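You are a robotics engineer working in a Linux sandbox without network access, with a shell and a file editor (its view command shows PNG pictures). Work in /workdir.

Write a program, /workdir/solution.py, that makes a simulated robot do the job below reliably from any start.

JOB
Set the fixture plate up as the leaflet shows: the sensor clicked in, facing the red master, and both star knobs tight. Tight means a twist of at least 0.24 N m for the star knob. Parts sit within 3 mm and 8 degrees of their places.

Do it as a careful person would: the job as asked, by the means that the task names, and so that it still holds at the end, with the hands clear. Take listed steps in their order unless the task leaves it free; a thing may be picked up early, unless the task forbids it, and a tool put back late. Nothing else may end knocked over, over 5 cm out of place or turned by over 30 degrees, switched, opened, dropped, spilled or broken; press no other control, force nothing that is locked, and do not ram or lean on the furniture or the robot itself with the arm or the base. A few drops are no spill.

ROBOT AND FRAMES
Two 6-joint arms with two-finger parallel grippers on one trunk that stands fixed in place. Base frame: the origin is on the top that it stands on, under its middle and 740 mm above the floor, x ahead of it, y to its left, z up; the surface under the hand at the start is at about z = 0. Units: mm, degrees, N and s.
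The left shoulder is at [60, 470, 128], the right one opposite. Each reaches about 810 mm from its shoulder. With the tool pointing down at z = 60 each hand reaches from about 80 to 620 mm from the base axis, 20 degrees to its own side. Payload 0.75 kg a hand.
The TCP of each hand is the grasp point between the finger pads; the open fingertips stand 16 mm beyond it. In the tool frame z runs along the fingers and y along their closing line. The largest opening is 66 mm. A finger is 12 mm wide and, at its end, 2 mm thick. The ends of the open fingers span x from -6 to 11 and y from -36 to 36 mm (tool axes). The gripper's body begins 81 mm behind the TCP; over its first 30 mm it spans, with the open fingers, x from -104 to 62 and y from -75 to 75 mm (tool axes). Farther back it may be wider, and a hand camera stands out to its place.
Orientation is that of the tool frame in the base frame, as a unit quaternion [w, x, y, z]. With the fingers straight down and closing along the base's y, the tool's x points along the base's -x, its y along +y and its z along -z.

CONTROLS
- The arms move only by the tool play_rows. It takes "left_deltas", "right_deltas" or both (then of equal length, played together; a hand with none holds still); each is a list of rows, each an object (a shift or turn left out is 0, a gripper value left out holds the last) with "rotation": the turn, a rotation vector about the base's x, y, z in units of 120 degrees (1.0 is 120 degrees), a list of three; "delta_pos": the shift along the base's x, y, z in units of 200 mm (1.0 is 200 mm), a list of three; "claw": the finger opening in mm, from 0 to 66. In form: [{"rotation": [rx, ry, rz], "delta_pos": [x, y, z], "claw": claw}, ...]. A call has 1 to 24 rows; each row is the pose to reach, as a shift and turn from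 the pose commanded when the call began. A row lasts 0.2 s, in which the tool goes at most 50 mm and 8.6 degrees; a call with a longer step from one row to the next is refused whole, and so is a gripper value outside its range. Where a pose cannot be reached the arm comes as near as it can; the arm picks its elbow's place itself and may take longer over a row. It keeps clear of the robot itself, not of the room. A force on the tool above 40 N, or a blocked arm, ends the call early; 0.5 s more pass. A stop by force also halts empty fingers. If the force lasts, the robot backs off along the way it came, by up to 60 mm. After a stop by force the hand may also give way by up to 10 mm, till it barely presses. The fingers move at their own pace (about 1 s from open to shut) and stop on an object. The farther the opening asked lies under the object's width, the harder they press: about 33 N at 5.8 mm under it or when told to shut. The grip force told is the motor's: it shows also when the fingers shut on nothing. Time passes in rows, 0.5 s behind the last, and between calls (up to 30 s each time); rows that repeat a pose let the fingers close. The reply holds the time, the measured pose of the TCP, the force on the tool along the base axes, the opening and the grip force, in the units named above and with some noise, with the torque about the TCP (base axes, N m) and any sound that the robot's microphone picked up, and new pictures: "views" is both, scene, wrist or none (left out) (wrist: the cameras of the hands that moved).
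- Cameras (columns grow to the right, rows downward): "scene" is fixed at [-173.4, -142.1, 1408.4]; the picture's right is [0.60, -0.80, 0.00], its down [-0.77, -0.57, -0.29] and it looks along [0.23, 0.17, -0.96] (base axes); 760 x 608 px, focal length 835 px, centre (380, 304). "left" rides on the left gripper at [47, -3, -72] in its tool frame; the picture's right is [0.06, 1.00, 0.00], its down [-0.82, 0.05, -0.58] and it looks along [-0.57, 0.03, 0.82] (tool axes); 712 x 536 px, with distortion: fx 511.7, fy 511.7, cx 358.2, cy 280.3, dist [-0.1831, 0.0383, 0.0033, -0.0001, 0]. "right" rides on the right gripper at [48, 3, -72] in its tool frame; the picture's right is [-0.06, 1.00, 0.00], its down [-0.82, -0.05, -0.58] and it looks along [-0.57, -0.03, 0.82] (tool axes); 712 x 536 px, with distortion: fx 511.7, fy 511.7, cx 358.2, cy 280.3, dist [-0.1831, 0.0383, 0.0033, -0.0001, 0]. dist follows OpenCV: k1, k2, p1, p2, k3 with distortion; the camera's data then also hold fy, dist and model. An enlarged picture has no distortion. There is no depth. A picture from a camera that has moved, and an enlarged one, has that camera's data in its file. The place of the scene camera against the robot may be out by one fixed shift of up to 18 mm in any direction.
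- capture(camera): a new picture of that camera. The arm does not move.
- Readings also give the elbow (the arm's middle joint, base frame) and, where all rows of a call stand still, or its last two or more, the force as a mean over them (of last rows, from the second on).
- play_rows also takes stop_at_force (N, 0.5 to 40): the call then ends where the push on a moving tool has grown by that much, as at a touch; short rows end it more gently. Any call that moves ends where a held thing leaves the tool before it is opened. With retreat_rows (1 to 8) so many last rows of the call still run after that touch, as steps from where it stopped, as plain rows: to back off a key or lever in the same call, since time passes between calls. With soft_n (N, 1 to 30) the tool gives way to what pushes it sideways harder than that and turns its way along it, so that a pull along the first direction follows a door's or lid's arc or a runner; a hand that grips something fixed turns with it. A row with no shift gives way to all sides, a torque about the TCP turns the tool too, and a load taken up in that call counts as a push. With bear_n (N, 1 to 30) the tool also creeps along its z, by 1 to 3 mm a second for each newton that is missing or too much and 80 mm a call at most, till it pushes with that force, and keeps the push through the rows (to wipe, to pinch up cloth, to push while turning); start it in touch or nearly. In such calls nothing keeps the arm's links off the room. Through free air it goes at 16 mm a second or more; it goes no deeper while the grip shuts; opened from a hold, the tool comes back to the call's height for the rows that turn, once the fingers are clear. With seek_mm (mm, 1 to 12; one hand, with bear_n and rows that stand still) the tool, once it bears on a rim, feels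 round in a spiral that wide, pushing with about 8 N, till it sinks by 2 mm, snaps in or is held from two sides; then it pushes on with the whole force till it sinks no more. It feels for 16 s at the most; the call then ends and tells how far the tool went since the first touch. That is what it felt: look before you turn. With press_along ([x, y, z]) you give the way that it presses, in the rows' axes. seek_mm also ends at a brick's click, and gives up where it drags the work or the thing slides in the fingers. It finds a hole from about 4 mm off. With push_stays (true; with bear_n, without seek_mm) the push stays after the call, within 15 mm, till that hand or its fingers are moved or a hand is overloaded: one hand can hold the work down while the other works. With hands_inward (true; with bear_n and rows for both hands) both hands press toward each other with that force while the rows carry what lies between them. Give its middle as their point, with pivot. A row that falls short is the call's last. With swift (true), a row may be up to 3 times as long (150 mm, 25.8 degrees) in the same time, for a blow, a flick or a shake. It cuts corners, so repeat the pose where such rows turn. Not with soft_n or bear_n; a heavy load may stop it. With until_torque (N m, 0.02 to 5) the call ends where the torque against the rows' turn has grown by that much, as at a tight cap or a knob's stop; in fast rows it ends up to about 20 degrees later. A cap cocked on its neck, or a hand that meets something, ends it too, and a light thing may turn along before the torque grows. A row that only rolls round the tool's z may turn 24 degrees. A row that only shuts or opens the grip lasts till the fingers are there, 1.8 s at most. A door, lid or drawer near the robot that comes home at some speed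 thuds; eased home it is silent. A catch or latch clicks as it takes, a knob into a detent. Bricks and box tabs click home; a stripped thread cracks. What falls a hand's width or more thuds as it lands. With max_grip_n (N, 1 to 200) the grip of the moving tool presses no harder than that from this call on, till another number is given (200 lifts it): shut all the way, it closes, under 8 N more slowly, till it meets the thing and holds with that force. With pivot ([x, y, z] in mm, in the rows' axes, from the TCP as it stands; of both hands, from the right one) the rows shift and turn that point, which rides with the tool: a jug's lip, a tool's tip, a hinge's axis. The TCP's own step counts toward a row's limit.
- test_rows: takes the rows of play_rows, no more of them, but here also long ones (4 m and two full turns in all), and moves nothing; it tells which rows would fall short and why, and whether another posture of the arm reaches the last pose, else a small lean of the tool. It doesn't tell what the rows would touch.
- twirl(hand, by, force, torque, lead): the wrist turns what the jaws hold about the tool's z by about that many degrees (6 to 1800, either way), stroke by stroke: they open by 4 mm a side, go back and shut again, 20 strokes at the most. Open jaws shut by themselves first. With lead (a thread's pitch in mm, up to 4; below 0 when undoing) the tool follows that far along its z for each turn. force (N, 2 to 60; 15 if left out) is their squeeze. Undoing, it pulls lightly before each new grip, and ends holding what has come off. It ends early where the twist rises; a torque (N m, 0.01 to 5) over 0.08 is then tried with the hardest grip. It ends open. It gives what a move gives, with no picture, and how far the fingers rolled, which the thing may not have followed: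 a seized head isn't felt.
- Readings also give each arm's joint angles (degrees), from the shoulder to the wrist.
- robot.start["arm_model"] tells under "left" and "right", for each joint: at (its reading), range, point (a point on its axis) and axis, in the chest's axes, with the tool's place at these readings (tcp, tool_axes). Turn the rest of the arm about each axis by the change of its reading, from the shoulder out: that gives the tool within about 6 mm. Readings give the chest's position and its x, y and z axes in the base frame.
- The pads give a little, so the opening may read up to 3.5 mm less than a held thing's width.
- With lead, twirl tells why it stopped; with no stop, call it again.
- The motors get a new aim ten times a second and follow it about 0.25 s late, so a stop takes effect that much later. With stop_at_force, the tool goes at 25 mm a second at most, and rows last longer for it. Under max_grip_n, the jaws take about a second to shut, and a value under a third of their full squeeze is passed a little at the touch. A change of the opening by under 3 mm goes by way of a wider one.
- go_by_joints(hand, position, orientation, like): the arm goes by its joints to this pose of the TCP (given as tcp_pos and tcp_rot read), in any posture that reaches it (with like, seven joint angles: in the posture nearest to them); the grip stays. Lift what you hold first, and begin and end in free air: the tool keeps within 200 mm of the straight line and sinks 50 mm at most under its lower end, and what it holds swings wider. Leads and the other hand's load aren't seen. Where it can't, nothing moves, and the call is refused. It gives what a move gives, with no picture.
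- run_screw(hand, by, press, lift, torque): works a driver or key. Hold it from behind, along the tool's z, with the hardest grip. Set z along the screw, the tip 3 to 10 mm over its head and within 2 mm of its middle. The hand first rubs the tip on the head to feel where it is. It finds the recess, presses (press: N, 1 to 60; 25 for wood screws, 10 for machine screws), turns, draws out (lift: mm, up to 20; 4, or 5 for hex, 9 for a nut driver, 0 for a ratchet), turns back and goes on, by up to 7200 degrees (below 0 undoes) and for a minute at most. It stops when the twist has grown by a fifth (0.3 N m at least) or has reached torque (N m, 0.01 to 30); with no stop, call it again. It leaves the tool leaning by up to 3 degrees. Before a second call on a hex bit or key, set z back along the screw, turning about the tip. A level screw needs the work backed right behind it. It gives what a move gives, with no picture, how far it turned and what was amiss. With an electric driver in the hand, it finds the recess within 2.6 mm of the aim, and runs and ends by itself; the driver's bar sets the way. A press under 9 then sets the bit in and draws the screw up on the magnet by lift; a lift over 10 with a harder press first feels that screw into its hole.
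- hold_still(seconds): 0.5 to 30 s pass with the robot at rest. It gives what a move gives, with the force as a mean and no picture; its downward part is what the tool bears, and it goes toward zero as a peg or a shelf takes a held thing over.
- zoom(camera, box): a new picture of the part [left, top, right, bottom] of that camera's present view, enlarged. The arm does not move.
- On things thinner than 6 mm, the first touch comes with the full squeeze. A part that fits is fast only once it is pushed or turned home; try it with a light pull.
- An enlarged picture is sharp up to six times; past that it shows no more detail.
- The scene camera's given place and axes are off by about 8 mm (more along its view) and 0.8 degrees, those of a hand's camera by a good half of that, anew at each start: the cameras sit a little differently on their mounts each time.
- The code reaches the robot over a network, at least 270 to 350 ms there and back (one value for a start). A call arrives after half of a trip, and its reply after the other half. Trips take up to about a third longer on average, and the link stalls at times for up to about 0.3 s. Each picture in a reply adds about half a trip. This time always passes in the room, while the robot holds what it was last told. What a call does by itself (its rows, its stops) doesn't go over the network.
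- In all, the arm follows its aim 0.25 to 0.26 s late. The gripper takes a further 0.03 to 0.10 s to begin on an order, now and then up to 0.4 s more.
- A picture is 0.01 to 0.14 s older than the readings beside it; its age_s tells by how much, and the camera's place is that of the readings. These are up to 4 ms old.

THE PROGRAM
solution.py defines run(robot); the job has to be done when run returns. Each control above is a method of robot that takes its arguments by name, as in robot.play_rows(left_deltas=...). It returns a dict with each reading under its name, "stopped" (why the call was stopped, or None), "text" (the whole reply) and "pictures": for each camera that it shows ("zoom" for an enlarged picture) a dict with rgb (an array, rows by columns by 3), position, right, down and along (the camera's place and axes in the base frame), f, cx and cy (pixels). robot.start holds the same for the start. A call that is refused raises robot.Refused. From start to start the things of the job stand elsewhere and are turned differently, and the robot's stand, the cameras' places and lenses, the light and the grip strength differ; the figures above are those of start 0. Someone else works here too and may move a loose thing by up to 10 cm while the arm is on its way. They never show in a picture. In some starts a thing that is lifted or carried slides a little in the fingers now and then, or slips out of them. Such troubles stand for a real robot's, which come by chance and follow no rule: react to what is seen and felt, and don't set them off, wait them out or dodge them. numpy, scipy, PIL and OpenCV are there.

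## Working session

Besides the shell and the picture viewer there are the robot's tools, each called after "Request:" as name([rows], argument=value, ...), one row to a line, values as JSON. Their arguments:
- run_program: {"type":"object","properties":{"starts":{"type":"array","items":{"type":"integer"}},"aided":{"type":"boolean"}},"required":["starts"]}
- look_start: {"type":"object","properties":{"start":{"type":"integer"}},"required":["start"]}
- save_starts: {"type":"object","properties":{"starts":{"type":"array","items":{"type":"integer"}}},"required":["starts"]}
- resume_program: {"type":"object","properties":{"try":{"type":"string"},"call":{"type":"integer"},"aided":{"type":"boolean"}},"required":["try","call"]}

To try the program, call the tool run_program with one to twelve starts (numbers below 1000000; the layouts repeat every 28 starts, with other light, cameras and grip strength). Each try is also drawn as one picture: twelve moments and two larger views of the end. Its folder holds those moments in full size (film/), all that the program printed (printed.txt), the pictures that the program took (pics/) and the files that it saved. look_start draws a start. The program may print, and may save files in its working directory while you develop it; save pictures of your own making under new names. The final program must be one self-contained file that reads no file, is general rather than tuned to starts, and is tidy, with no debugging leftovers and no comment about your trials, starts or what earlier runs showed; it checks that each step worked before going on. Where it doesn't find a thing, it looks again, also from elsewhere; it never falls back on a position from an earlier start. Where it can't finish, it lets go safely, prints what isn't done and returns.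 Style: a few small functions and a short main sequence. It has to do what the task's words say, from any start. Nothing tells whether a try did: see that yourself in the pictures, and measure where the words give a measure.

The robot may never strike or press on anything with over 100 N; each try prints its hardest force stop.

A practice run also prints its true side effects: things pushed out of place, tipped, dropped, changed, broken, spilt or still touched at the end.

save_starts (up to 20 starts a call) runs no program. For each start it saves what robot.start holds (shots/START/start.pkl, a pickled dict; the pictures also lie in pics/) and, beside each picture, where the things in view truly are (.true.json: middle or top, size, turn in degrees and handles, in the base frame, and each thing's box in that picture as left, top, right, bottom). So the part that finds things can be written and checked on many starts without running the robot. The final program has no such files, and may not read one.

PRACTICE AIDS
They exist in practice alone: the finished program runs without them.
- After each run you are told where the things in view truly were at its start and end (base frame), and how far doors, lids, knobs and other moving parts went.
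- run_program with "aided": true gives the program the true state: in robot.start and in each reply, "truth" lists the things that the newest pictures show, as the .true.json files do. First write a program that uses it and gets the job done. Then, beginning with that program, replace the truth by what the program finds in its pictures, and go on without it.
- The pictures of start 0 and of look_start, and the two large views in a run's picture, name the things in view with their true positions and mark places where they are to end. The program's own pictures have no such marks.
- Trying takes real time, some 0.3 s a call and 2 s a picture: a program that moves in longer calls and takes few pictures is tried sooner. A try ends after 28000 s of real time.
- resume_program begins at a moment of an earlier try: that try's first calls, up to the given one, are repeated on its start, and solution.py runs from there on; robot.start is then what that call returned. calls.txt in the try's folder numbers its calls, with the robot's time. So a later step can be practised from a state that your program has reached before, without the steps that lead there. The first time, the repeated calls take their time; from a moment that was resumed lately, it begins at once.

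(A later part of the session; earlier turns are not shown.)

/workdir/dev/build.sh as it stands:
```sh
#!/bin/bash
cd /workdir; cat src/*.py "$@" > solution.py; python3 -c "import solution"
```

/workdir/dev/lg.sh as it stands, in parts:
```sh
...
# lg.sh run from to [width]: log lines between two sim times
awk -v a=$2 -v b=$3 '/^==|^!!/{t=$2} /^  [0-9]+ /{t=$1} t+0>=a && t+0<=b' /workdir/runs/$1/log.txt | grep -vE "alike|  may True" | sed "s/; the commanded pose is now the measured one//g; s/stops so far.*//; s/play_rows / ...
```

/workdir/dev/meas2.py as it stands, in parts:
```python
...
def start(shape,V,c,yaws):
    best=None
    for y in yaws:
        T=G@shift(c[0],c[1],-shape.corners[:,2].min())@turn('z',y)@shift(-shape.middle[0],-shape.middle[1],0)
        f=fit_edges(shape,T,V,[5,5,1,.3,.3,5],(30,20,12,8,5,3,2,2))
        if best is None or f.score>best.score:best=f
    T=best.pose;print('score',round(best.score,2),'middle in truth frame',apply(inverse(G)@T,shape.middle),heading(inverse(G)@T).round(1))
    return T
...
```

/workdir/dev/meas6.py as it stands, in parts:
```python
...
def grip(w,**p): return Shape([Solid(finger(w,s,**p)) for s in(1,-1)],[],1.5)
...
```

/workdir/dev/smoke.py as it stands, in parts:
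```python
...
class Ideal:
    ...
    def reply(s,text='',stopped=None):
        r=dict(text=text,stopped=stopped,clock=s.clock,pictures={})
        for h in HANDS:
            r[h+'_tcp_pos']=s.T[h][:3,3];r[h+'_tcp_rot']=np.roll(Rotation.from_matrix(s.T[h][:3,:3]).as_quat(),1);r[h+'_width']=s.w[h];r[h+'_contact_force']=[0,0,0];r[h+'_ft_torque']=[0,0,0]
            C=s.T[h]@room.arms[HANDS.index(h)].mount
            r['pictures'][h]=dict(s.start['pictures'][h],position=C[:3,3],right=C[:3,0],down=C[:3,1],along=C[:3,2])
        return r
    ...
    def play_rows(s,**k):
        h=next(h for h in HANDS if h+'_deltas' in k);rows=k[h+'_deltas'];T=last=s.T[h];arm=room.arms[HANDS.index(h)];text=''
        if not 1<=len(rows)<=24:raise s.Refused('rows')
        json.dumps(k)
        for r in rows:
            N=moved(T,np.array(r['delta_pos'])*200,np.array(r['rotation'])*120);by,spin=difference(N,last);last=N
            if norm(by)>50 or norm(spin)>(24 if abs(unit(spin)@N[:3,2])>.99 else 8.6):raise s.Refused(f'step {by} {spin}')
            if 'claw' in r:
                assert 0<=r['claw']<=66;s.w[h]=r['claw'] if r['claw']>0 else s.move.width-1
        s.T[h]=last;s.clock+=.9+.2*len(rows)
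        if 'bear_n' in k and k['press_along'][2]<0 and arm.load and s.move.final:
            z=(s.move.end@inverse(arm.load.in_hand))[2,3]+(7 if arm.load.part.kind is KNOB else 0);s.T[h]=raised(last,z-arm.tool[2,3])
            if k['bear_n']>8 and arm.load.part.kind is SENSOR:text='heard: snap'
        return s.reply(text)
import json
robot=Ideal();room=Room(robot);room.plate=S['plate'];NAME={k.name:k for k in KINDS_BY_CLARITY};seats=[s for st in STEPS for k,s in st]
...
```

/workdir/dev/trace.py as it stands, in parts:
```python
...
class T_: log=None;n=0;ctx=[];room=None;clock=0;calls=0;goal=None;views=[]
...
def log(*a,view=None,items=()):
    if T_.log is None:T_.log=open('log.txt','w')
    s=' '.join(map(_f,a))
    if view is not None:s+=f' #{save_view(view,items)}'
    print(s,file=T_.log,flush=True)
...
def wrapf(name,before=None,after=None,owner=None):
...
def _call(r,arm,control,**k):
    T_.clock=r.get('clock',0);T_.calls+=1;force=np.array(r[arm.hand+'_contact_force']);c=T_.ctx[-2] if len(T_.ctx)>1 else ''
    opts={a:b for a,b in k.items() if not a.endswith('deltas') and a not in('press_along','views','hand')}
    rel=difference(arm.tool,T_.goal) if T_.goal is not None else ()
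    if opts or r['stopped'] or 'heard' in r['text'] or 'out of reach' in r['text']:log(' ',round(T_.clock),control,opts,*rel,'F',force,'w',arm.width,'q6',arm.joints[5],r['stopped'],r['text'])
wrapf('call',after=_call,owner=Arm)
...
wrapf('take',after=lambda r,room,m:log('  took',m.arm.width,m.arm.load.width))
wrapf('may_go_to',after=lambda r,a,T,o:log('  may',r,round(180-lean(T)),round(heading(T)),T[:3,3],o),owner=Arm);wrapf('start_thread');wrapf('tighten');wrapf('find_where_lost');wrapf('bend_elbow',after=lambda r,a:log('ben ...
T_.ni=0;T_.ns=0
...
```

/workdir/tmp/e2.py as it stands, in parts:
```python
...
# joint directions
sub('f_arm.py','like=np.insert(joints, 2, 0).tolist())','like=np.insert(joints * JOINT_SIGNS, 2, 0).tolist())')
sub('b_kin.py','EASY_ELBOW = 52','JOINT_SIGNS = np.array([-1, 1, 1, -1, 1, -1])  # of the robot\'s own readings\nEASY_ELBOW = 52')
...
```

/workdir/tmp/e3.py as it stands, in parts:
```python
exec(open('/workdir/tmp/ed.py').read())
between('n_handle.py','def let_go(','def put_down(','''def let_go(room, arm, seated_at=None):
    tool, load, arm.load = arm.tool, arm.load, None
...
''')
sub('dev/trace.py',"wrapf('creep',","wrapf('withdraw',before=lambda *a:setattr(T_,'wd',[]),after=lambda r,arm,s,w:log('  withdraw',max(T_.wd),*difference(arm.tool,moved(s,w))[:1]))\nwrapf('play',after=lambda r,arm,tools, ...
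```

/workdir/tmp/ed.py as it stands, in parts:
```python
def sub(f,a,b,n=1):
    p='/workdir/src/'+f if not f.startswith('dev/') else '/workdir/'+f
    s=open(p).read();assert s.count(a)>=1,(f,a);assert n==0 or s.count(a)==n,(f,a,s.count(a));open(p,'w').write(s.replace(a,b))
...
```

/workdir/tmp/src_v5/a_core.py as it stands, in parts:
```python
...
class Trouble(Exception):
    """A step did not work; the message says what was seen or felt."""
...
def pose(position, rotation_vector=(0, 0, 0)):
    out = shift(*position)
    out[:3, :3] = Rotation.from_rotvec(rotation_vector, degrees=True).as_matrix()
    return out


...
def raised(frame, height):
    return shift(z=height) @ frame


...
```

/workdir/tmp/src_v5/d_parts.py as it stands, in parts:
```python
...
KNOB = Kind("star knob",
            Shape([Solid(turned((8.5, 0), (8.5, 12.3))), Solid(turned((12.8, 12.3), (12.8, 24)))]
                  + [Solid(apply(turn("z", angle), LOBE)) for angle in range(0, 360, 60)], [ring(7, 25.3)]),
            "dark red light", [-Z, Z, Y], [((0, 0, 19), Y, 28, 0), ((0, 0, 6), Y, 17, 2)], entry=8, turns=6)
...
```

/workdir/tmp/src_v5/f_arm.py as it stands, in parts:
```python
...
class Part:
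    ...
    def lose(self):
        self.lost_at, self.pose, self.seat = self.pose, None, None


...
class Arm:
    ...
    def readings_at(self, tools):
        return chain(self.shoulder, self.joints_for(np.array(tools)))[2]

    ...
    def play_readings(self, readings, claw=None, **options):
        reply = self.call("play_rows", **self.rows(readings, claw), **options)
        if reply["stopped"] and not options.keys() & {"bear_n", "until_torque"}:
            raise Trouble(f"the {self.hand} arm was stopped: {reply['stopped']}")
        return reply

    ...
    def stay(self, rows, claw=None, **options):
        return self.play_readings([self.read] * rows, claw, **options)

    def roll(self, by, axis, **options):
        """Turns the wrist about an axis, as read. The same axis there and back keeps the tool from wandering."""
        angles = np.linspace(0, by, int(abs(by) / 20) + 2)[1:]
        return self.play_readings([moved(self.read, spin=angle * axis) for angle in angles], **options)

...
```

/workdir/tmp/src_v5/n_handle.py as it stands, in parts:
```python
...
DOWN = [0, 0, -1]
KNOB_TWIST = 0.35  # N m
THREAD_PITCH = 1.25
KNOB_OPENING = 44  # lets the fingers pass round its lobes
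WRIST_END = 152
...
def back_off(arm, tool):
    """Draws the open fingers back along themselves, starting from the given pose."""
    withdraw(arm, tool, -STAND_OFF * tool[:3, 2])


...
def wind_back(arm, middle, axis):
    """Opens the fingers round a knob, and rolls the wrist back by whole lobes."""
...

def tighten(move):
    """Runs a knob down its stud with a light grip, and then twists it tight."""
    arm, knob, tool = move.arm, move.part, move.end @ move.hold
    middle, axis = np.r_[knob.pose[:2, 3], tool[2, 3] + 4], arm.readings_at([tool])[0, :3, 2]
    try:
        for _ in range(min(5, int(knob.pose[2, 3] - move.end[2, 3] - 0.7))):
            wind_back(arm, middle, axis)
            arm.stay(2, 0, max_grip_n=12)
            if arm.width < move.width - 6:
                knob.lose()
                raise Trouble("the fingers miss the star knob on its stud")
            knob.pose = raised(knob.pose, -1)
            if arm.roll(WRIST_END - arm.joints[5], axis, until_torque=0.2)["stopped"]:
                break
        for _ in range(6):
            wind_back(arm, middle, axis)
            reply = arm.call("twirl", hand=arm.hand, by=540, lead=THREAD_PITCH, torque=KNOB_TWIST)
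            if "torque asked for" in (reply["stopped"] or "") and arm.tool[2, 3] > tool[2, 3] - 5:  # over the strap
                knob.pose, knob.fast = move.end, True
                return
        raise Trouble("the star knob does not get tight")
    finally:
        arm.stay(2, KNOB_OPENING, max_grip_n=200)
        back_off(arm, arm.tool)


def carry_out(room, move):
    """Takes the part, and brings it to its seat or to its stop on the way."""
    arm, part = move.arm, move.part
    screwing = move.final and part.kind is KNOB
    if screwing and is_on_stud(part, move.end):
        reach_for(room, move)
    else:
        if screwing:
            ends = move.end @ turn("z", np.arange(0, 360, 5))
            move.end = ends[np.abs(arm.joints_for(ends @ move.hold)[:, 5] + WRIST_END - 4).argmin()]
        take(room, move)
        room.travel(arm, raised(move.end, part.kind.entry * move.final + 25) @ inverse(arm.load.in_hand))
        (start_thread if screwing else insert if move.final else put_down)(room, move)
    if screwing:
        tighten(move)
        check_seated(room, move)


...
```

```bash
cd /workdir && grep -n "twirl" runs/024_start112/log.txt | cut -c1-420; echo; grep -n "twirl" runs/024_start113/log.txt | cut -c1-420
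```

```text
342:  1519 twirl {'by': 540, 'lead': 1.25, 'torque': 0.35} [-1.4 -0.5 3.4] [-4.3 -0.9 -168.9] F [-0.1 0.0 0.4] w 42.10 q6 19.71 the twist at the wrist rose to the torque asked for fingers rolled: 324.0 | strokes: 4 | stopped: the twist at the wrist rose to the torque asked for
386:  1745 twirl {'by': 540, 'lead': 1.25, 'torque': 0.35} [-0.3 -0.6 -2.7] [-0.1 1.7 154.6] F [-2.1 2.3 -0.5] w 64.40 q6 55.58 the twist at the wrist rose to the torque asked for fingers rolled: 415.0 | strokes: 5 | stopped: the twist at the wrist rose to the torque asked for
389:  1793 twirl {'by': 540, 'lead': 1.25, 'torque': 0.35} [0.6 -1.2 9.5] [2.7 -2.6 144.8] F [0.2 1.0 -0.1] w 63.30 q6 64.87 the twist at the wrist rose to the torque asked for fingers rolled: 284.0 | strokes: 5 | stopped: the twist at the wrist rose to the torque asked for

285:  1666 twirl {'by': 540, 'lead': 1.25, 'torque': 0.35} [-0.1 -0.1 -9.7] [0.9 0.4 -132.3] F [1.9 5.2 1.3] w 66.00 q6 -15.43 the twist at the wrist rose to the torque asked for fingers rolled: 304.0 | strokes: 4 | stopped: the twist at the wrist rose to the torque asked for
288:  1688 twirl {'by': 540, 'lead': 1.25, 'torque': 0.35} [-4.7 0.6 3.3] [-2.8 0.5 -40.7] F [2.3 4.1 0.1] w 47.60 q6 -107.20 the twist at the wrist rose to the torque asked for fingers rolled: 58.0 | strokes: 2 | stopped: the twist at the wrist rose to the torque asked for
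321:  1858 twirl {'by': 540, 'lead': 1.25, 'torque': 0.35} [-2.1 -0.3 -4.0] [-0.5 0.2 62.9] F [0.6 0.7 0.3] w 42.30 q6 148.87 None fingers rolled: 540.0 | strokes: 6
325:  1888 twirl {'by': 540, 'lead': 1.25, 'torque': 0.35} [1.4 -3.7 0.8] [0.2 -0.6 -71.0] F [0.0 0.6 1.1] w 42.80 q6 -77.24 the twist at the wrist rose to the torque asked for fingers rolled: 119.0 | strokes: 3 | stopped: the twist at the wrist rose to the torque asked for
```

```bash
cd /workdir && sed -n 305,395p runs/024_start112/log.txt | grep -vE "alike|  may True" | sed "s/; the commanded pose is now the measured one//g; s/stops so far.*//; s/play_rows //; s/ None $//; s/'//g; s/stopped in row [0-9]* ([a-z]* hand): //g; s/the [a-z]* tool went since.*//" | cut -c1-200; ls runs/024_start112; cat runs/024_start112/printed.txt | tail -30
```

```text
  measure_load 0.85 143 [0.1 0.3 -0.5] [-0.7 0.0 0.0] #89
  plate_in 0.63 195 [0.6 -0.3 0.0] [0.1 0.1 0.0] #90
  creep [1.3 0.3 2.2] [-0.5 0.5 0.1]
  1353 {bear_n: 4} [0.7 0.1 2.6] [0.1 0.2 0.1] F [2.1 6.2 0.6] w 21.70 q6 154.28
  1355 {bear_n: 12} [0.9 0.8 -1.0] [1.1 -0.1 -0.0] F [-1.0 -2.2 12.5] w 21.70 q6 154.00
  withdraw 2.40 [0.6 0.0 -1.1]
  plate_in 0.60 731 [0.4 -0.4 -0.2] [0.1 0.1 -0.0] #91
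  check_seated 0.77 146 [0.7 0.9 -0.3] [0.0 0.1 -0.0] #92
check 0.00/0 0.00/0 0.00/0 0.86/326 0.78/359 0.75/357 0.69/361 0.62/398 0.52/21 0.41/14 0.81/442 0.74/388 0.73/438
== 1373 star knob right final 0.05 [274.6 -187.3 0.0] 0 > [309.1 -77.3 76.0] 0 tilt 0 0 w 28
  sight 0.66 122 [-0.5 0.1 0.9] [0.2 0.2 -0.2] #93
  sight 0.63 119 [-0.2 0.0 -0.1] [-0.1 0.2 0.1] #94
  creep [0.5 -0.5 0.3] [0.0 -0.2 0.1]
  withdraw 4.00 [-0.2 0.5 -0.7]
  took 26.80 26.80
  measure_load 0.56 65 [0.3 0.7 -0.4] [0.6 -1.4 0.0] #95
  plate_in 0.60 288 [-0.4 -0.8 -0.2] [0.1 0.1 0.0] #96
  creep [0.2 0.7 -1.0] [-0.1 -0.0 0.2]
  1418 {bear_n: 4} [0.2 0.7 8.5] [0.0 -0.0 0.2] F [-1.3 -2.2 4.1] w 26.90 q6 -149.35
  1422 {bear_n: 4, until_torque: 0.3} [0.1 1.1 6.1] [1.7 1.1 59.5] F [-1.7 -3.2 7.5] w 26.90 q6 151.06
  1426 {bear_n: 4} [0.2 1.1 6.2] [1.4 1.5 59.5] F [0.1 0.8 -7.1] w 26.90 q6 151.14
  1427 {max_grip_n: 200} [-0.3 0.5 6.4] [1.3 1.7 58.7] F [0.4 0.3 -1.4] w 43.70 q6 151.92
  1434 {max_grip_n: 12} [-1.5 -0.4 5.4] [0.5 0.3 -1.2] F [-1.6 -0.2 -0.5] w 27.30 q6 -148.26
  1438 {until_torque: 0.2} [0.1 -0.2 5.9] [0.9 2.1 59.4] F [-0.4 -2.5 0.3] w 27.30 q6 151.34
  1439 {max_grip_n: 200} [0.2 -0.0 5.9] [0.9 2.0 58.5] F [-0.4 1.5 -1.2] w 44.80 q6 152.24
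  1446 {max_grip_n: 12} [-1.3 -0.4 5.1] [0.3 0.4 -1.5] F [-1.1 0.3 0.6] w 27.40 q6 -148.00
  1450 {until_torque: 0.2} [0.2 0.0 5.0] [1.0 2.2 59.4] F [2.8 4.7 2.6] w 27.30 q6 151.28
  1451 {max_grip_n: 200} [0.3 0.1 5.1] [1.0 2.0 58.7] F [1.1 2.8 0.4] w 44.20 q6 151.93
  1458 {max_grip_n: 12} [-1.0 -0.1 7.0] [0.5 0.3 -1.4] F [0.1 0.6 0.1] w 27.20 q6 -148.17
  1462 {until_torque: 0.2} [0.3 -0.3 6.6] [0.9 2.1 59.0] F [0.6 0.1 1.9] w 27.40 q6 151.64
  1463 {max_grip_n: 200} [0.7 0.1 6.5] [1.0 1.9 58.9] F [2.8 3.5 0.4] w 43.50 q6 151.75
  1469 {max_grip_n: 12} [-1.4 -0.2 5.3] [0.3 0.3 -1.4] F [-1.4 -0.2 -0.6] w 27.60 q6 -148.03
  1474 {until_torque: 0.2} [0.1 0.1 5.6] [1.0 2.0 59.1] F [-1.6 -1.1 0.7] w 27.60 q6 151.55
  1475 {max_grip_n: 200} [0.2 0.3 5.6] [0.9 1.9 58.3] F [0.6 2.6 0.2] w 43.70 q6 152.43
  1481 {max_grip_n: 12} [-1.3 -0.3 5.1] [0.5 0.4 -1.6] F [-0.5 0.0 0.4] w 27.60 q6 -147.97
  1485 {until_torque: 0.2} [0.4 0.1 5.3] [1.1 2.3 59.0] F [0.6 1.0 0.3] w 27.70 q6 151.50
  1486 {max_grip_n: 200} [0.5 0.3 5.4] [1.1 2.2 58.8] F [2.1 3.0 -0.4] w 43.50 q6 151.76
  1519 twirl {by: 540, lead: 1.25, torque: 0.35} [-1.4 -0.5 3.4] [-4.3 -0.9 -168.9] F [-0.1 0.0 0.4] w 42.10 q6 19.71 the twist at the wrist rose to the torque asked for fingers rolled: 324.0 | stroke
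  1520 {max_grip_n: 200} [-1.6 -0.8 3.5] [-4.5 -1.1 -168.9] F [-1.9 -3.2 -1.0] w 44.10 q6 19.73
  withdraw 2.70 [0.3 2.6 -0.6]
  plate_in 0.52 834 [-0.0 0.2 0.1] [-0.1 -0.1 0.0] #97
  check_seated 0.63 111 [-0.5 -0.4 1.2] [-0.2 0.7 17.9] #98
== 1535 star knob right STOP 6.10 [484.9 -263.7 0.0] 0 > [110.0 0.0 0.0] 0 tilt 0 0 w 28
  sight 0.65 117 [0.8 -0.7 0.7] [-0.3 -0.1 -0.2] #99
  sight 0.63 114 [0.1 -0.2 0.3] [-0.3 -0.0 0.1] #100
  creep [1.0 0.1 -1.7] [-0.4 0.6 0.1]
  withdraw 1.70 [0.2 0.3 0.0]
  took 27.00 27.00
  measure_load 0.54 62 [-0.4 0.2 -0.8] [-0.0 -0.4 -0.0] #101
  creep [-0.3 0.3 0.3] [-0.6 0.3 0.6]
  withdraw 2.20 [-0.3 2.1 -1.1]
== 1588 star knob left final 0.05 [109.7 0.2 0.0] 0 > [311.4 66.7 76.0] 0 tilt 0 0 w 28
  sight 0.61 123 [-1.0 -0.3 1.1] [-0.0 0.1 -0.3] #102
  sight 0.60 122 [-0.4 -0.1 0.4] [0.2 0.2 0.6] #103
  creep [0.2 0.2 -2.9] [0.8 0.1 0.4]
  withdraw 2.10 [-1.7 -1.2 -0.3]
  took 26.40 26.50
  measure_load 0.44 64 [-0.6 -0.7 -0.0] [0.4 -0.2 0.3] #104
  plate_in 0.59 377 [0.0 1.0 -0.3] [-0.1 0.3 0.1] #105
  creep [-0.3 0.6 -0.9] [-0.7 -0.2 0.0]
  1635 {bear_n: 4} [-0.2 0.2 8.6] [-1.0 -0.4 -0.0] F [1.1 -2.9 4.6] w 26.40 q6 -149.11
  1639 {bear_n: 4, until_torque: 0.3} [-0.8 -1.4 5.9] [-0.4 0.2 59.7] F [1.6 -4.7 7.3] w 25.30 q6 150.60
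  1642 {bear_n: 4} [-0.7 -1.5 5.8] [-0.2 0.2 59.5] F [3.3 -4.4 -12.9] w 25.30 q6 150.73
  1644 {max_grip_n: 200} [-1.7 1.9 7.3] [1.1 -0.2 59.4] F [-0.9 2.9 -3.0] w 44.20 q6 150.78
  creep [2.4 0.9 -1.9] [-0.1 -0.0 1.0]
  1652 {max_grip_n: 12} [-0.5 -2.2 5.0] [0.5 -0.6 -1.1] F [2.2 -4.0 -0.8] w 25.70 q6 -148.93
  1656 {until_torque: 0.2} [-0.2 -2.2 4.5] [2.1 -2.2 58.2] F [4.0 -5.8 0.6] w 25.80 q6 150.53
  1657 {max_grip_n: 200} [-0.5 -2.5 4.7] [2.0 -2.0 58.0] F [2.2 -2.9 -1.7] w 43.60 q6 150.85
  creep [-0.5 -0.2 -1.7] [-0.3 -0.2 0.1]
  1665 {max_grip_n: 12} [-0.5 -2.6 5.6] [0.2 -0.8 -1.6] F [3.2 -4.1 0.5] w 26.00 q6 -148.37
  1669 {until_torque: 0.2} [0.3 -1.9 3.7] [1.9 -2.3 58.3] F [5.9 -6.1 0.0] w 25.80 q6 150.48
  1670 {max_grip_n: 200} [-0.1 -2.2 3.9] [1.9 -2.2 57.8] F [2.4 -1.8 -1.6] w 43.60 q6 150.98
  1677 {max_grip_n: 12} [-0.6 -2.9 5.1] [0.3 -0.9 -2.1] F [1.4 -2.8 -2.8] w 27.50 q6 -148.00
  1681 {until_torque: 0.2} [0.4 -2.3 5.4] [1.9 -2.3 58.5] F [4.5 -5.9 0.9] w 27.40 q6 150.25
  1682 {max_grip_n: 200} [-0.8 -2.7 4.8] [2.0 -2.1 58.0] F [2.3 -3.6 -2.3] w 44.50 q6 150.71
  1689 {max_grip_n: 12} [-0.6 -2.4 5.3] [0.5 -0.7 -2.0] F [3.1 -4.7 -1.0] w 27.40 q6 -148.10
  1693 {until_torque: 0.2} [0.5 -2.5 5.4] [2.0 -2.4 58.5] F [4.7 -5.2 -0.2] w 27.40 q6 150.19
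  1694 {max_grip_n: 200} [-0.9 -3.1 5.7] [1.9 -2.4 57.7] F [3.0 -3.6 -0.7] w 44.40 q6 150.89
  1745 twirl {by: 540, lead: 1.25, torque: 0.35} [-0.3 -0.6 -2.7] [-0.1 1.7 154.6] F [-2.1 2.3 -0.5] w 64.40 q6 55.58 the twist at the wrist rose to the torque asked for fingers rolled: 415.0 | stroke
  1746 {max_grip_n: 200} [0.8 -1.5 -2.9] [-0.4 1.8 154.6] F [0.1 -0.8 -0.2] w 44.10 q6 55.57
  creep [-0.2 2.4 -2.0] [0.0 -0.2 -0.1]
  1793 twirl {by: 540, lead: 1.25, torque: 0.35} [0.6 -1.2 9.5] [2.7 -2.6 144.8] F [0.2 1.0 -0.1] w 63.30 q6 64.87 the twist at the wrist rose to the torque asked for fingers rolled: 284.0 | strokes: 
  1795 {max_grip_n: 200} [0.3 -0.8 9.6] [2.9 -2.6 144.8] F [-0.6 2.1 -1.6] w 44.10 q6 64.92
  withdraw 1.60 [1.3 -0.8 -0.1]
  plate_in 0.60 883 [0.1 0.4 -0.7] [-0.1 0.2 0.0] #106
  check_seated 0.61 119 [0.7 0.6 1.9] [0.5 -0.4 3.2] #107
check 0.00/0 0.00/0 0.00/0 0.77/395 0.73/331 0.77/318 0.78/302 0.75/430 0.58/23 0.56/23 0.80/418 0.81/346 0.80/340
!! 1823 The fixture is set up.
calls.txt
film
film.png
log.txt
pics
printed.txt
s01.pkl
s02.pkl
s03.pkl
s04.pkl
s05.pkl
s06.pkl
s07.pkl
s08.pkl
s09.pkl
s10.pkl
s11.pkl
s12.pkl
s13.pkl
s14.pkl
s15.pkl
s16.pkl
s17.pkl
s18.pkl
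s19.pkl
s20.pkl
s21.pkl
solution.py
v001.pkl
v001.png
v002.pkl
v002.png
v003.pkl
v003.png
v004.pkl
v004.png
v005.pkl
v005.png
v006.pkl
v006.png
v007.pkl
v007.png
v008.pkl
v008.png
v009.pkl
v009.png
v010.pkl
v010.png
v011.pkl
v011.png
v012.pkl
v012.png
v013.pkl
v013.png
v014.pkl
v014.png
v015.pkl
v015.png
v016.pkl
v016.png
v017.pkl
v017.png
v018.pkl
v018.png
v019.pkl
v019.png
v020.pkl
v020.png
v021.pkl
v021.png
v022.pkl
v022.png
v023.pkl
v023.png
v024.pkl
v024.png
v025.pkl
v025.png
v026.pkl
v026.png
v027.pkl
v027.png
v028.pkl
v028.png
v029.pkl
v029.png
v030.pkl
v030.png
v031.pkl
v031.png
v032.pkl
v032.png
v033.pkl
v033.png
v034.pkl
v034.png
v035.pkl
v035.png
v036.pkl
v036.png
v037.pkl
v037.png
v038.pkl
v038.png
v039.pkl
v039.png
v040.pkl
v040.png
v041.pkl
v041.png
v042.pkl
v042.png
v043.pkl
v043.png
v044.pkl
v044.png
v045.pkl
v045.png
v046.pkl
v046.png
v047.pkl
v047.png
v048.pkl
v048.png
v049.pkl
v049.png
v050.pkl
v050.png
v051.pkl
v051.png
v052.pkl
v052.png
v053.pkl
v053.png
v054.pkl
v054.png
v055.pkl
v055.png
v056.pkl
v056.png
v057.pkl
v057.png
v058.pkl
v058.png
v059.pkl
v059.png
v060.pkl
v060.png
v061.pkl
v061.png
v062.pkl
v062.png
v063.pkl
v063.png
v064.pkl
v064.png
v065.pkl
v065.png
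v066.pkl
v066.png
v067.pkl
v067.png
v068.pkl
v068.png
v069.pkl
v069.png
v070.pkl
v070.png
v071.pkl
v071.png
v072.pkl
v072.png
v073.pkl
v073.png
v074.pkl
v074.png
v075.pkl
v075.png
v076.pkl
v076.png
v077.pkl
v077.png
v078.pkl
v078.png
v079.pkl
v079.png
v080.pkl
v080.png
v081.pkl
v081.png
v082.pkl
v082.png
v083.pkl
v083.png
v084.pkl
v084.png
v085.pkl
v085.png
v086.pkl
v086.png
v087.pkl
v087.png
v088.pkl
v088.png
v089.pkl
v089.png
v090.pkl
v090.png
v091.pkl
v091.png
v092.pkl
v092.png
v093.pkl
v093.png
v094.pkl
v094.png
v095.pkl
v095.png
v096.pkl
v096.png
v097.pkl
v097.png
v098.pkl
v098.png
v099.pkl
v099.png
v100.pkl
v100.png
v101.pkl
v101.png
v102.pkl
v102.png
v103.pkl
v103.png
v104.pkl
v104.png
v105.pkl
v105.png
v106.pkl
v106.png
v107.pkl
v107.png
views.pkl
views2.pkl
Step 2: the orange corner locator is not seen where it was.
Step 2: the blue corner locator lies otherwise than it seemed.
Step 2: the blue corner locator lies otherwise than it seemed.
The fixture is set up.
```

```bash
cd /workdir && python3 - <<'EOF'
exec(open('/workdir/tmp/ed.py').read())
sub('f_arm.py','''    def roll(self, by, axis, **options):''','''    def roll(self, by, axis, step=20.0, **options):''')
sub('f_arm.py','''int(abs(by) / 20) + 2''','''int(abs(by) / step) + 2''')
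sub('n_handle.py','''KNOB_TWIST = 0.35  # N m
THREAD_PITCH = 1.25
''','''KNOB_TWIST = 0.4  # N m
STROKE_DROP = 1  # how far one roll of the wrist runs a knob down its thread
''')
s=open('src/n_handle.py').read()
a=s.index('def tighten(move):');b=s.index('def carry_out(')
s=s[:a]+'''def turn_knob(move, axis, grip, by, step, torque):
    """Grips the knob and turns it. Tells whether it withstood that torque."""
    move.arm.stay(2, 0, max_grip_n=grip)
    if move.arm.width < move.width - 6:
        move.part.lose()
        raise Trouble("the fingers miss the star knob on its stud")
    return "torque" in (move.arm.roll(by, axis, step, until_torque=torque)["stopped"] or "")


def tighten(move):
    """Runs a knob down its stud with a light grip. It is tight once it withstands a hard twist twice in a row."""
    arm, knob, tool = move.arm, move.part, move.end @ move.hold
    middle, axis = np.r_[knob.pose[:2, 3], tool[2, 3] + 4], arm.readings_at([tool])[0, :3, 2]
    down, withstood = False, 0
    try:
        for _ in range(16):
            wind_back(arm, middle, axis)
            if down and turn_knob(move, axis, grip=200, by=58, step=2.5, torque=KNOB_TWIST):
                withstood = withstood + 1 if abs(arm.tool[2, 3] - middle[2]) < 6 else 0  # lower, the strap is met
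                if withstood == 2:
                    knob.pose, knob.fast = move.end, True
                    return
            else:
                to_go, withstood = knob.pose[2, 3] - move.end[2, 3], 0
                knob.pose = raised(knob.pose, -min(to_go, STROKE_DROP))
                met = turn_knob(move, axis, grip=12, by=WRIST_END - arm.joints[5], step=20, torque=0.2)
                down = met or to_go < STROKE_DROP
        raise Trouble("the star knob does not get tight")
    finally:
        arm.stay(2, KNOB_OPENING, max_grip_n=200)
        back_off(arm, arm.tool)


'''+s[b:]
open('src/n_handle.py','w').write(s)

# dev: log torque; fake robot stops on the hard twist
sub('dev/trace.py',"""'F',force,'w',arm.width""","""'F',force,*(['T',float(r[arm.hand+'_ft_torque'][2])] if 'turn_knob' in T_.ctx else []),'w',arm.width""")
sub('dev/trace.py',"""wrapf('start_thread');""","""wrapf('start_thread');wrapf('turn_knob');""")
sub('dev/smoke.py',"""        return s.reply(text)
""","""        return s.reply(text,'the torque grew by the amount asked' if k.get('until_torque',0)>.35 else None)
""")
EOF
grep -h "torque grew" runs/02[0-4]_*/log.txt | cut -c1-260 | head -8; grep -hc "torque grew" runs/024_*/log.txt | tr '\n' ' '
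```

```text
  1640 play_rows {'until_torque': 0.2} F [3.0 -3.8 3.3] w 27.80 q6 112.95 stopped in row 15 (left hand): the torque grew by the amount asked; the commanded pose is now the measured one stopped in row 15 (left hand): the torque grew by the amount asked; the com
0 0 0 0 1 0 0 0 0 0 0 0 
```

```bash
cd /workdir && cat > dev/strip.py <<'EOF'

_tk=turn_knob;T_.hard=0
def turn_knob(move,axis,grip,by,step,torque):
    r=_tk(move,axis,grip=grip,by=by,step=step,torque=torque)
    T_.hard=T_.hard+1 if r and grip>100 else 0
    if T_.hard==2:
        T_.hard=0;T_.ctx.append('turn_knob')
        if int(move.arm.robot.start['left_tcp_pos'][0]*10)%3==0 and any(p.fast and p.kind is KNOB for p in T_.room.parts):
            log('ESCALATE')
            for t in (.3,.3,.5):move.arm.roll(20,axis,1,until_torque=t)
        T_.ctx.pop()
    return r
wrapf('carry_out',before=lambda room,m:setattr(T_,'room',room))
EOF
export OMP_NUM_THREADS=1 OPENBLAS_NUM_THREADS=1; dev/build.sh dev/trace.py dev/strip.py && python3 dev/smoke.py 023_start84 && tail -32 tmp/smoke_023_start84/log.txt | cut -c1-150
```

```text
The fixture is set up.
  1050 play_rows {'until_torque': 0.2} [-0.0 0.0 7.0] [0.0 0.0 57.9] F [0.0 0.0 0.0] T 0.00 w 27 q6 152.01 None 
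  1051 play_rows {'max_grip_n': 200} [-0.0 0.0 7.0] [0.0 0.0 57.9] F [0.0 0.0 0.0] w 44.00 q6 152.01 None 
  1056 play_rows {'max_grip_n': 12} [-0.0 -0.0 7.0] [0.0 0.0 -2.1] F [0.0 0.0 0.0] T 0.00 w 27 q6 -148.00 None 
  1060 play_rows {'until_torque': 0.2} [-0.0 0.0 7.0] [0.0 0.0 57.9] F [0.0 0.0 0.0] T 0.00 w 27 q6 152.01 None 
  1061 play_rows {'max_grip_n': 200} [-0.0 0.0 7.0] [0.0 0.0 57.9] F [0.0 0.0 0.0] w 44.00 q6 152.01 None 
  1067 play_rows {'max_grip_n': 12} [-0.0 -0.0 7.0] [0.0 0.0 -2.1] F [0.0 0.0 0.0] T 0.00 w 27 q6 -148.00 None 
  1071 play_rows {'until_torque': 0.2} [-0.0 0.0 7.0] [0.0 0.0 57.9] F [0.0 0.0 0.0] T 0.00 w 27 q6 152.01 None 
  1072 play_rows {'max_grip_n': 200} [-0.0 0.0 7.0] [0.0 0.0 57.9] F [0.0 0.0 0.0] w 44.00 q6 152.01 None 
  1077 play_rows {'max_grip_n': 12} [-0.0 -0.0 7.0] [0.0 0.0 -2.1] F [0.0 0.0 0.0] T 0.00 w 27 q6 -148.00 None 
  1081 play_rows {'until_torque': 0.2} [-0.0 0.0 7.0] [0.0 0.0 57.9] F [0.0 0.0 0.0] T 0.00 w 27 q6 152.01 None 
  1083 play_rows {'max_grip_n': 200} [-0.0 0.0 7.0] [0.0 0.0 57.9] F [0.0 0.0 0.0] w 44.00 q6 152.01 None 
  1088 play_rows {'max_grip_n': 12} [-0.0 -0.0 7.0] [0.0 0.0 -2.1] F [0.0 0.0 0.0] T 0.00 w 27 q6 -148.00 None 
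  1092 play_rows {'until_torque': 0.2} [-0.0 0.0 7.0] [0.0 0.0 57.9] F [0.0 0.0 0.0] T 0.00 w 27 q6 152.01 None 
  1093 play_rows {'max_grip_n': 200} [-0.0 0.0 7.0] [0.0 0.0 57.9] F [0.0 0.0 0.0] w 44.00 q6 152.01 None 
  1099 play_rows {'max_grip_n': 12} [-0.0 -0.0 7.0] [0.0 0.0 -2.1] F [0.0 0.0 0.0] T 0.00 w 27 q6 -148.00 None 
  1103 play_rows {'until_torque': 0.2} [-0.0 0.0 7.0] [0.0 0.0 57.9] F [0.0 0.0 0.0] T 0.00 w 27 q6 152.01 None 
  1104 play_rows {'max_grip_n': 200} [-0.0 0.0 7.0] [0.0 0.0 57.9] F [0.0 0.0 0.0] w 44.00 q6 152.01 None 
  1109 play_rows {'max_grip_n': 12} [-0.0 -0.0 7.0] [0.0 0.0 -2.1] F [0.0 0.0 0.0] T 0.00 w 27 q6 -148.00 None 
  1113 play_rows {'until_torque': 0.2} [-0.0 0.0 7.0] [0.0 0.0 57.9] F [0.0 0.0 0.0] T 0.00 w 27 q6 152.01 None 
  1114 play_rows {'max_grip_n': 200} [-0.0 0.0 7.0] [0.0 0.0 57.9] F [0.0 0.0 0.0] w 44.00 q6 152.01 None 
  1120 play_rows {'max_grip_n': 200} [-0.0 -0.0 7.0] [0.0 0.0 -2.1] F [0.0 0.0 0.0] T 0.00 w 27 q6 -148.00 None 
  1125 play_rows {'until_torque': 0.4} [-0.0 -0.0 7.0] [0.0 0.0 -60.1] F [0.0 0.0 0.0] T 0.00 w 27 q6 -90.01 the torque grew by the amount asked 
  1127 play_rows {'max_grip_n': 200} [-0.0 -0.0 7.0] [0.0 0.0 -60.1] F [0.0 0.0 0.0] w 44.00 q6 -90.01 None 
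  1130 play_rows {'max_grip_n': 200} [-0.0 -0.0 7.0] [0.0 0.0 -0.1] F [0.0 0.0 0.0] T 0.00 w 27 q6 -150.00 None 
  1135 play_rows {'until_torque': 0.4} [-0.0 -0.0 7.0] [0.0 0.0 -58.1] F [0.0 0.0 0.0] T 0.00 w 27 q6 -92.01 the torque grew by the amount asked 
  1137 play_rows {'max_grip_n': 200} [-0.0 -0.0 7.0] [0.0 0.0 -58.1] F [0.0 0.0 0.0] w 44.00 q6 -92.01 None 
  withdraw 0.00 [-0.0 0.0 -0.0]
  plate_in 0.70 100 [0.0 -0.0 0.0] [0.0 -0.0 -0.0] #0
  check_seated 0.70 100 [0.0 0.0 0.0] [0.0 0.0 0.0] #0
check
!! 1156 The fixture is set up.
end 1156 s sim 696 calls 84 s real 86 cpu
```

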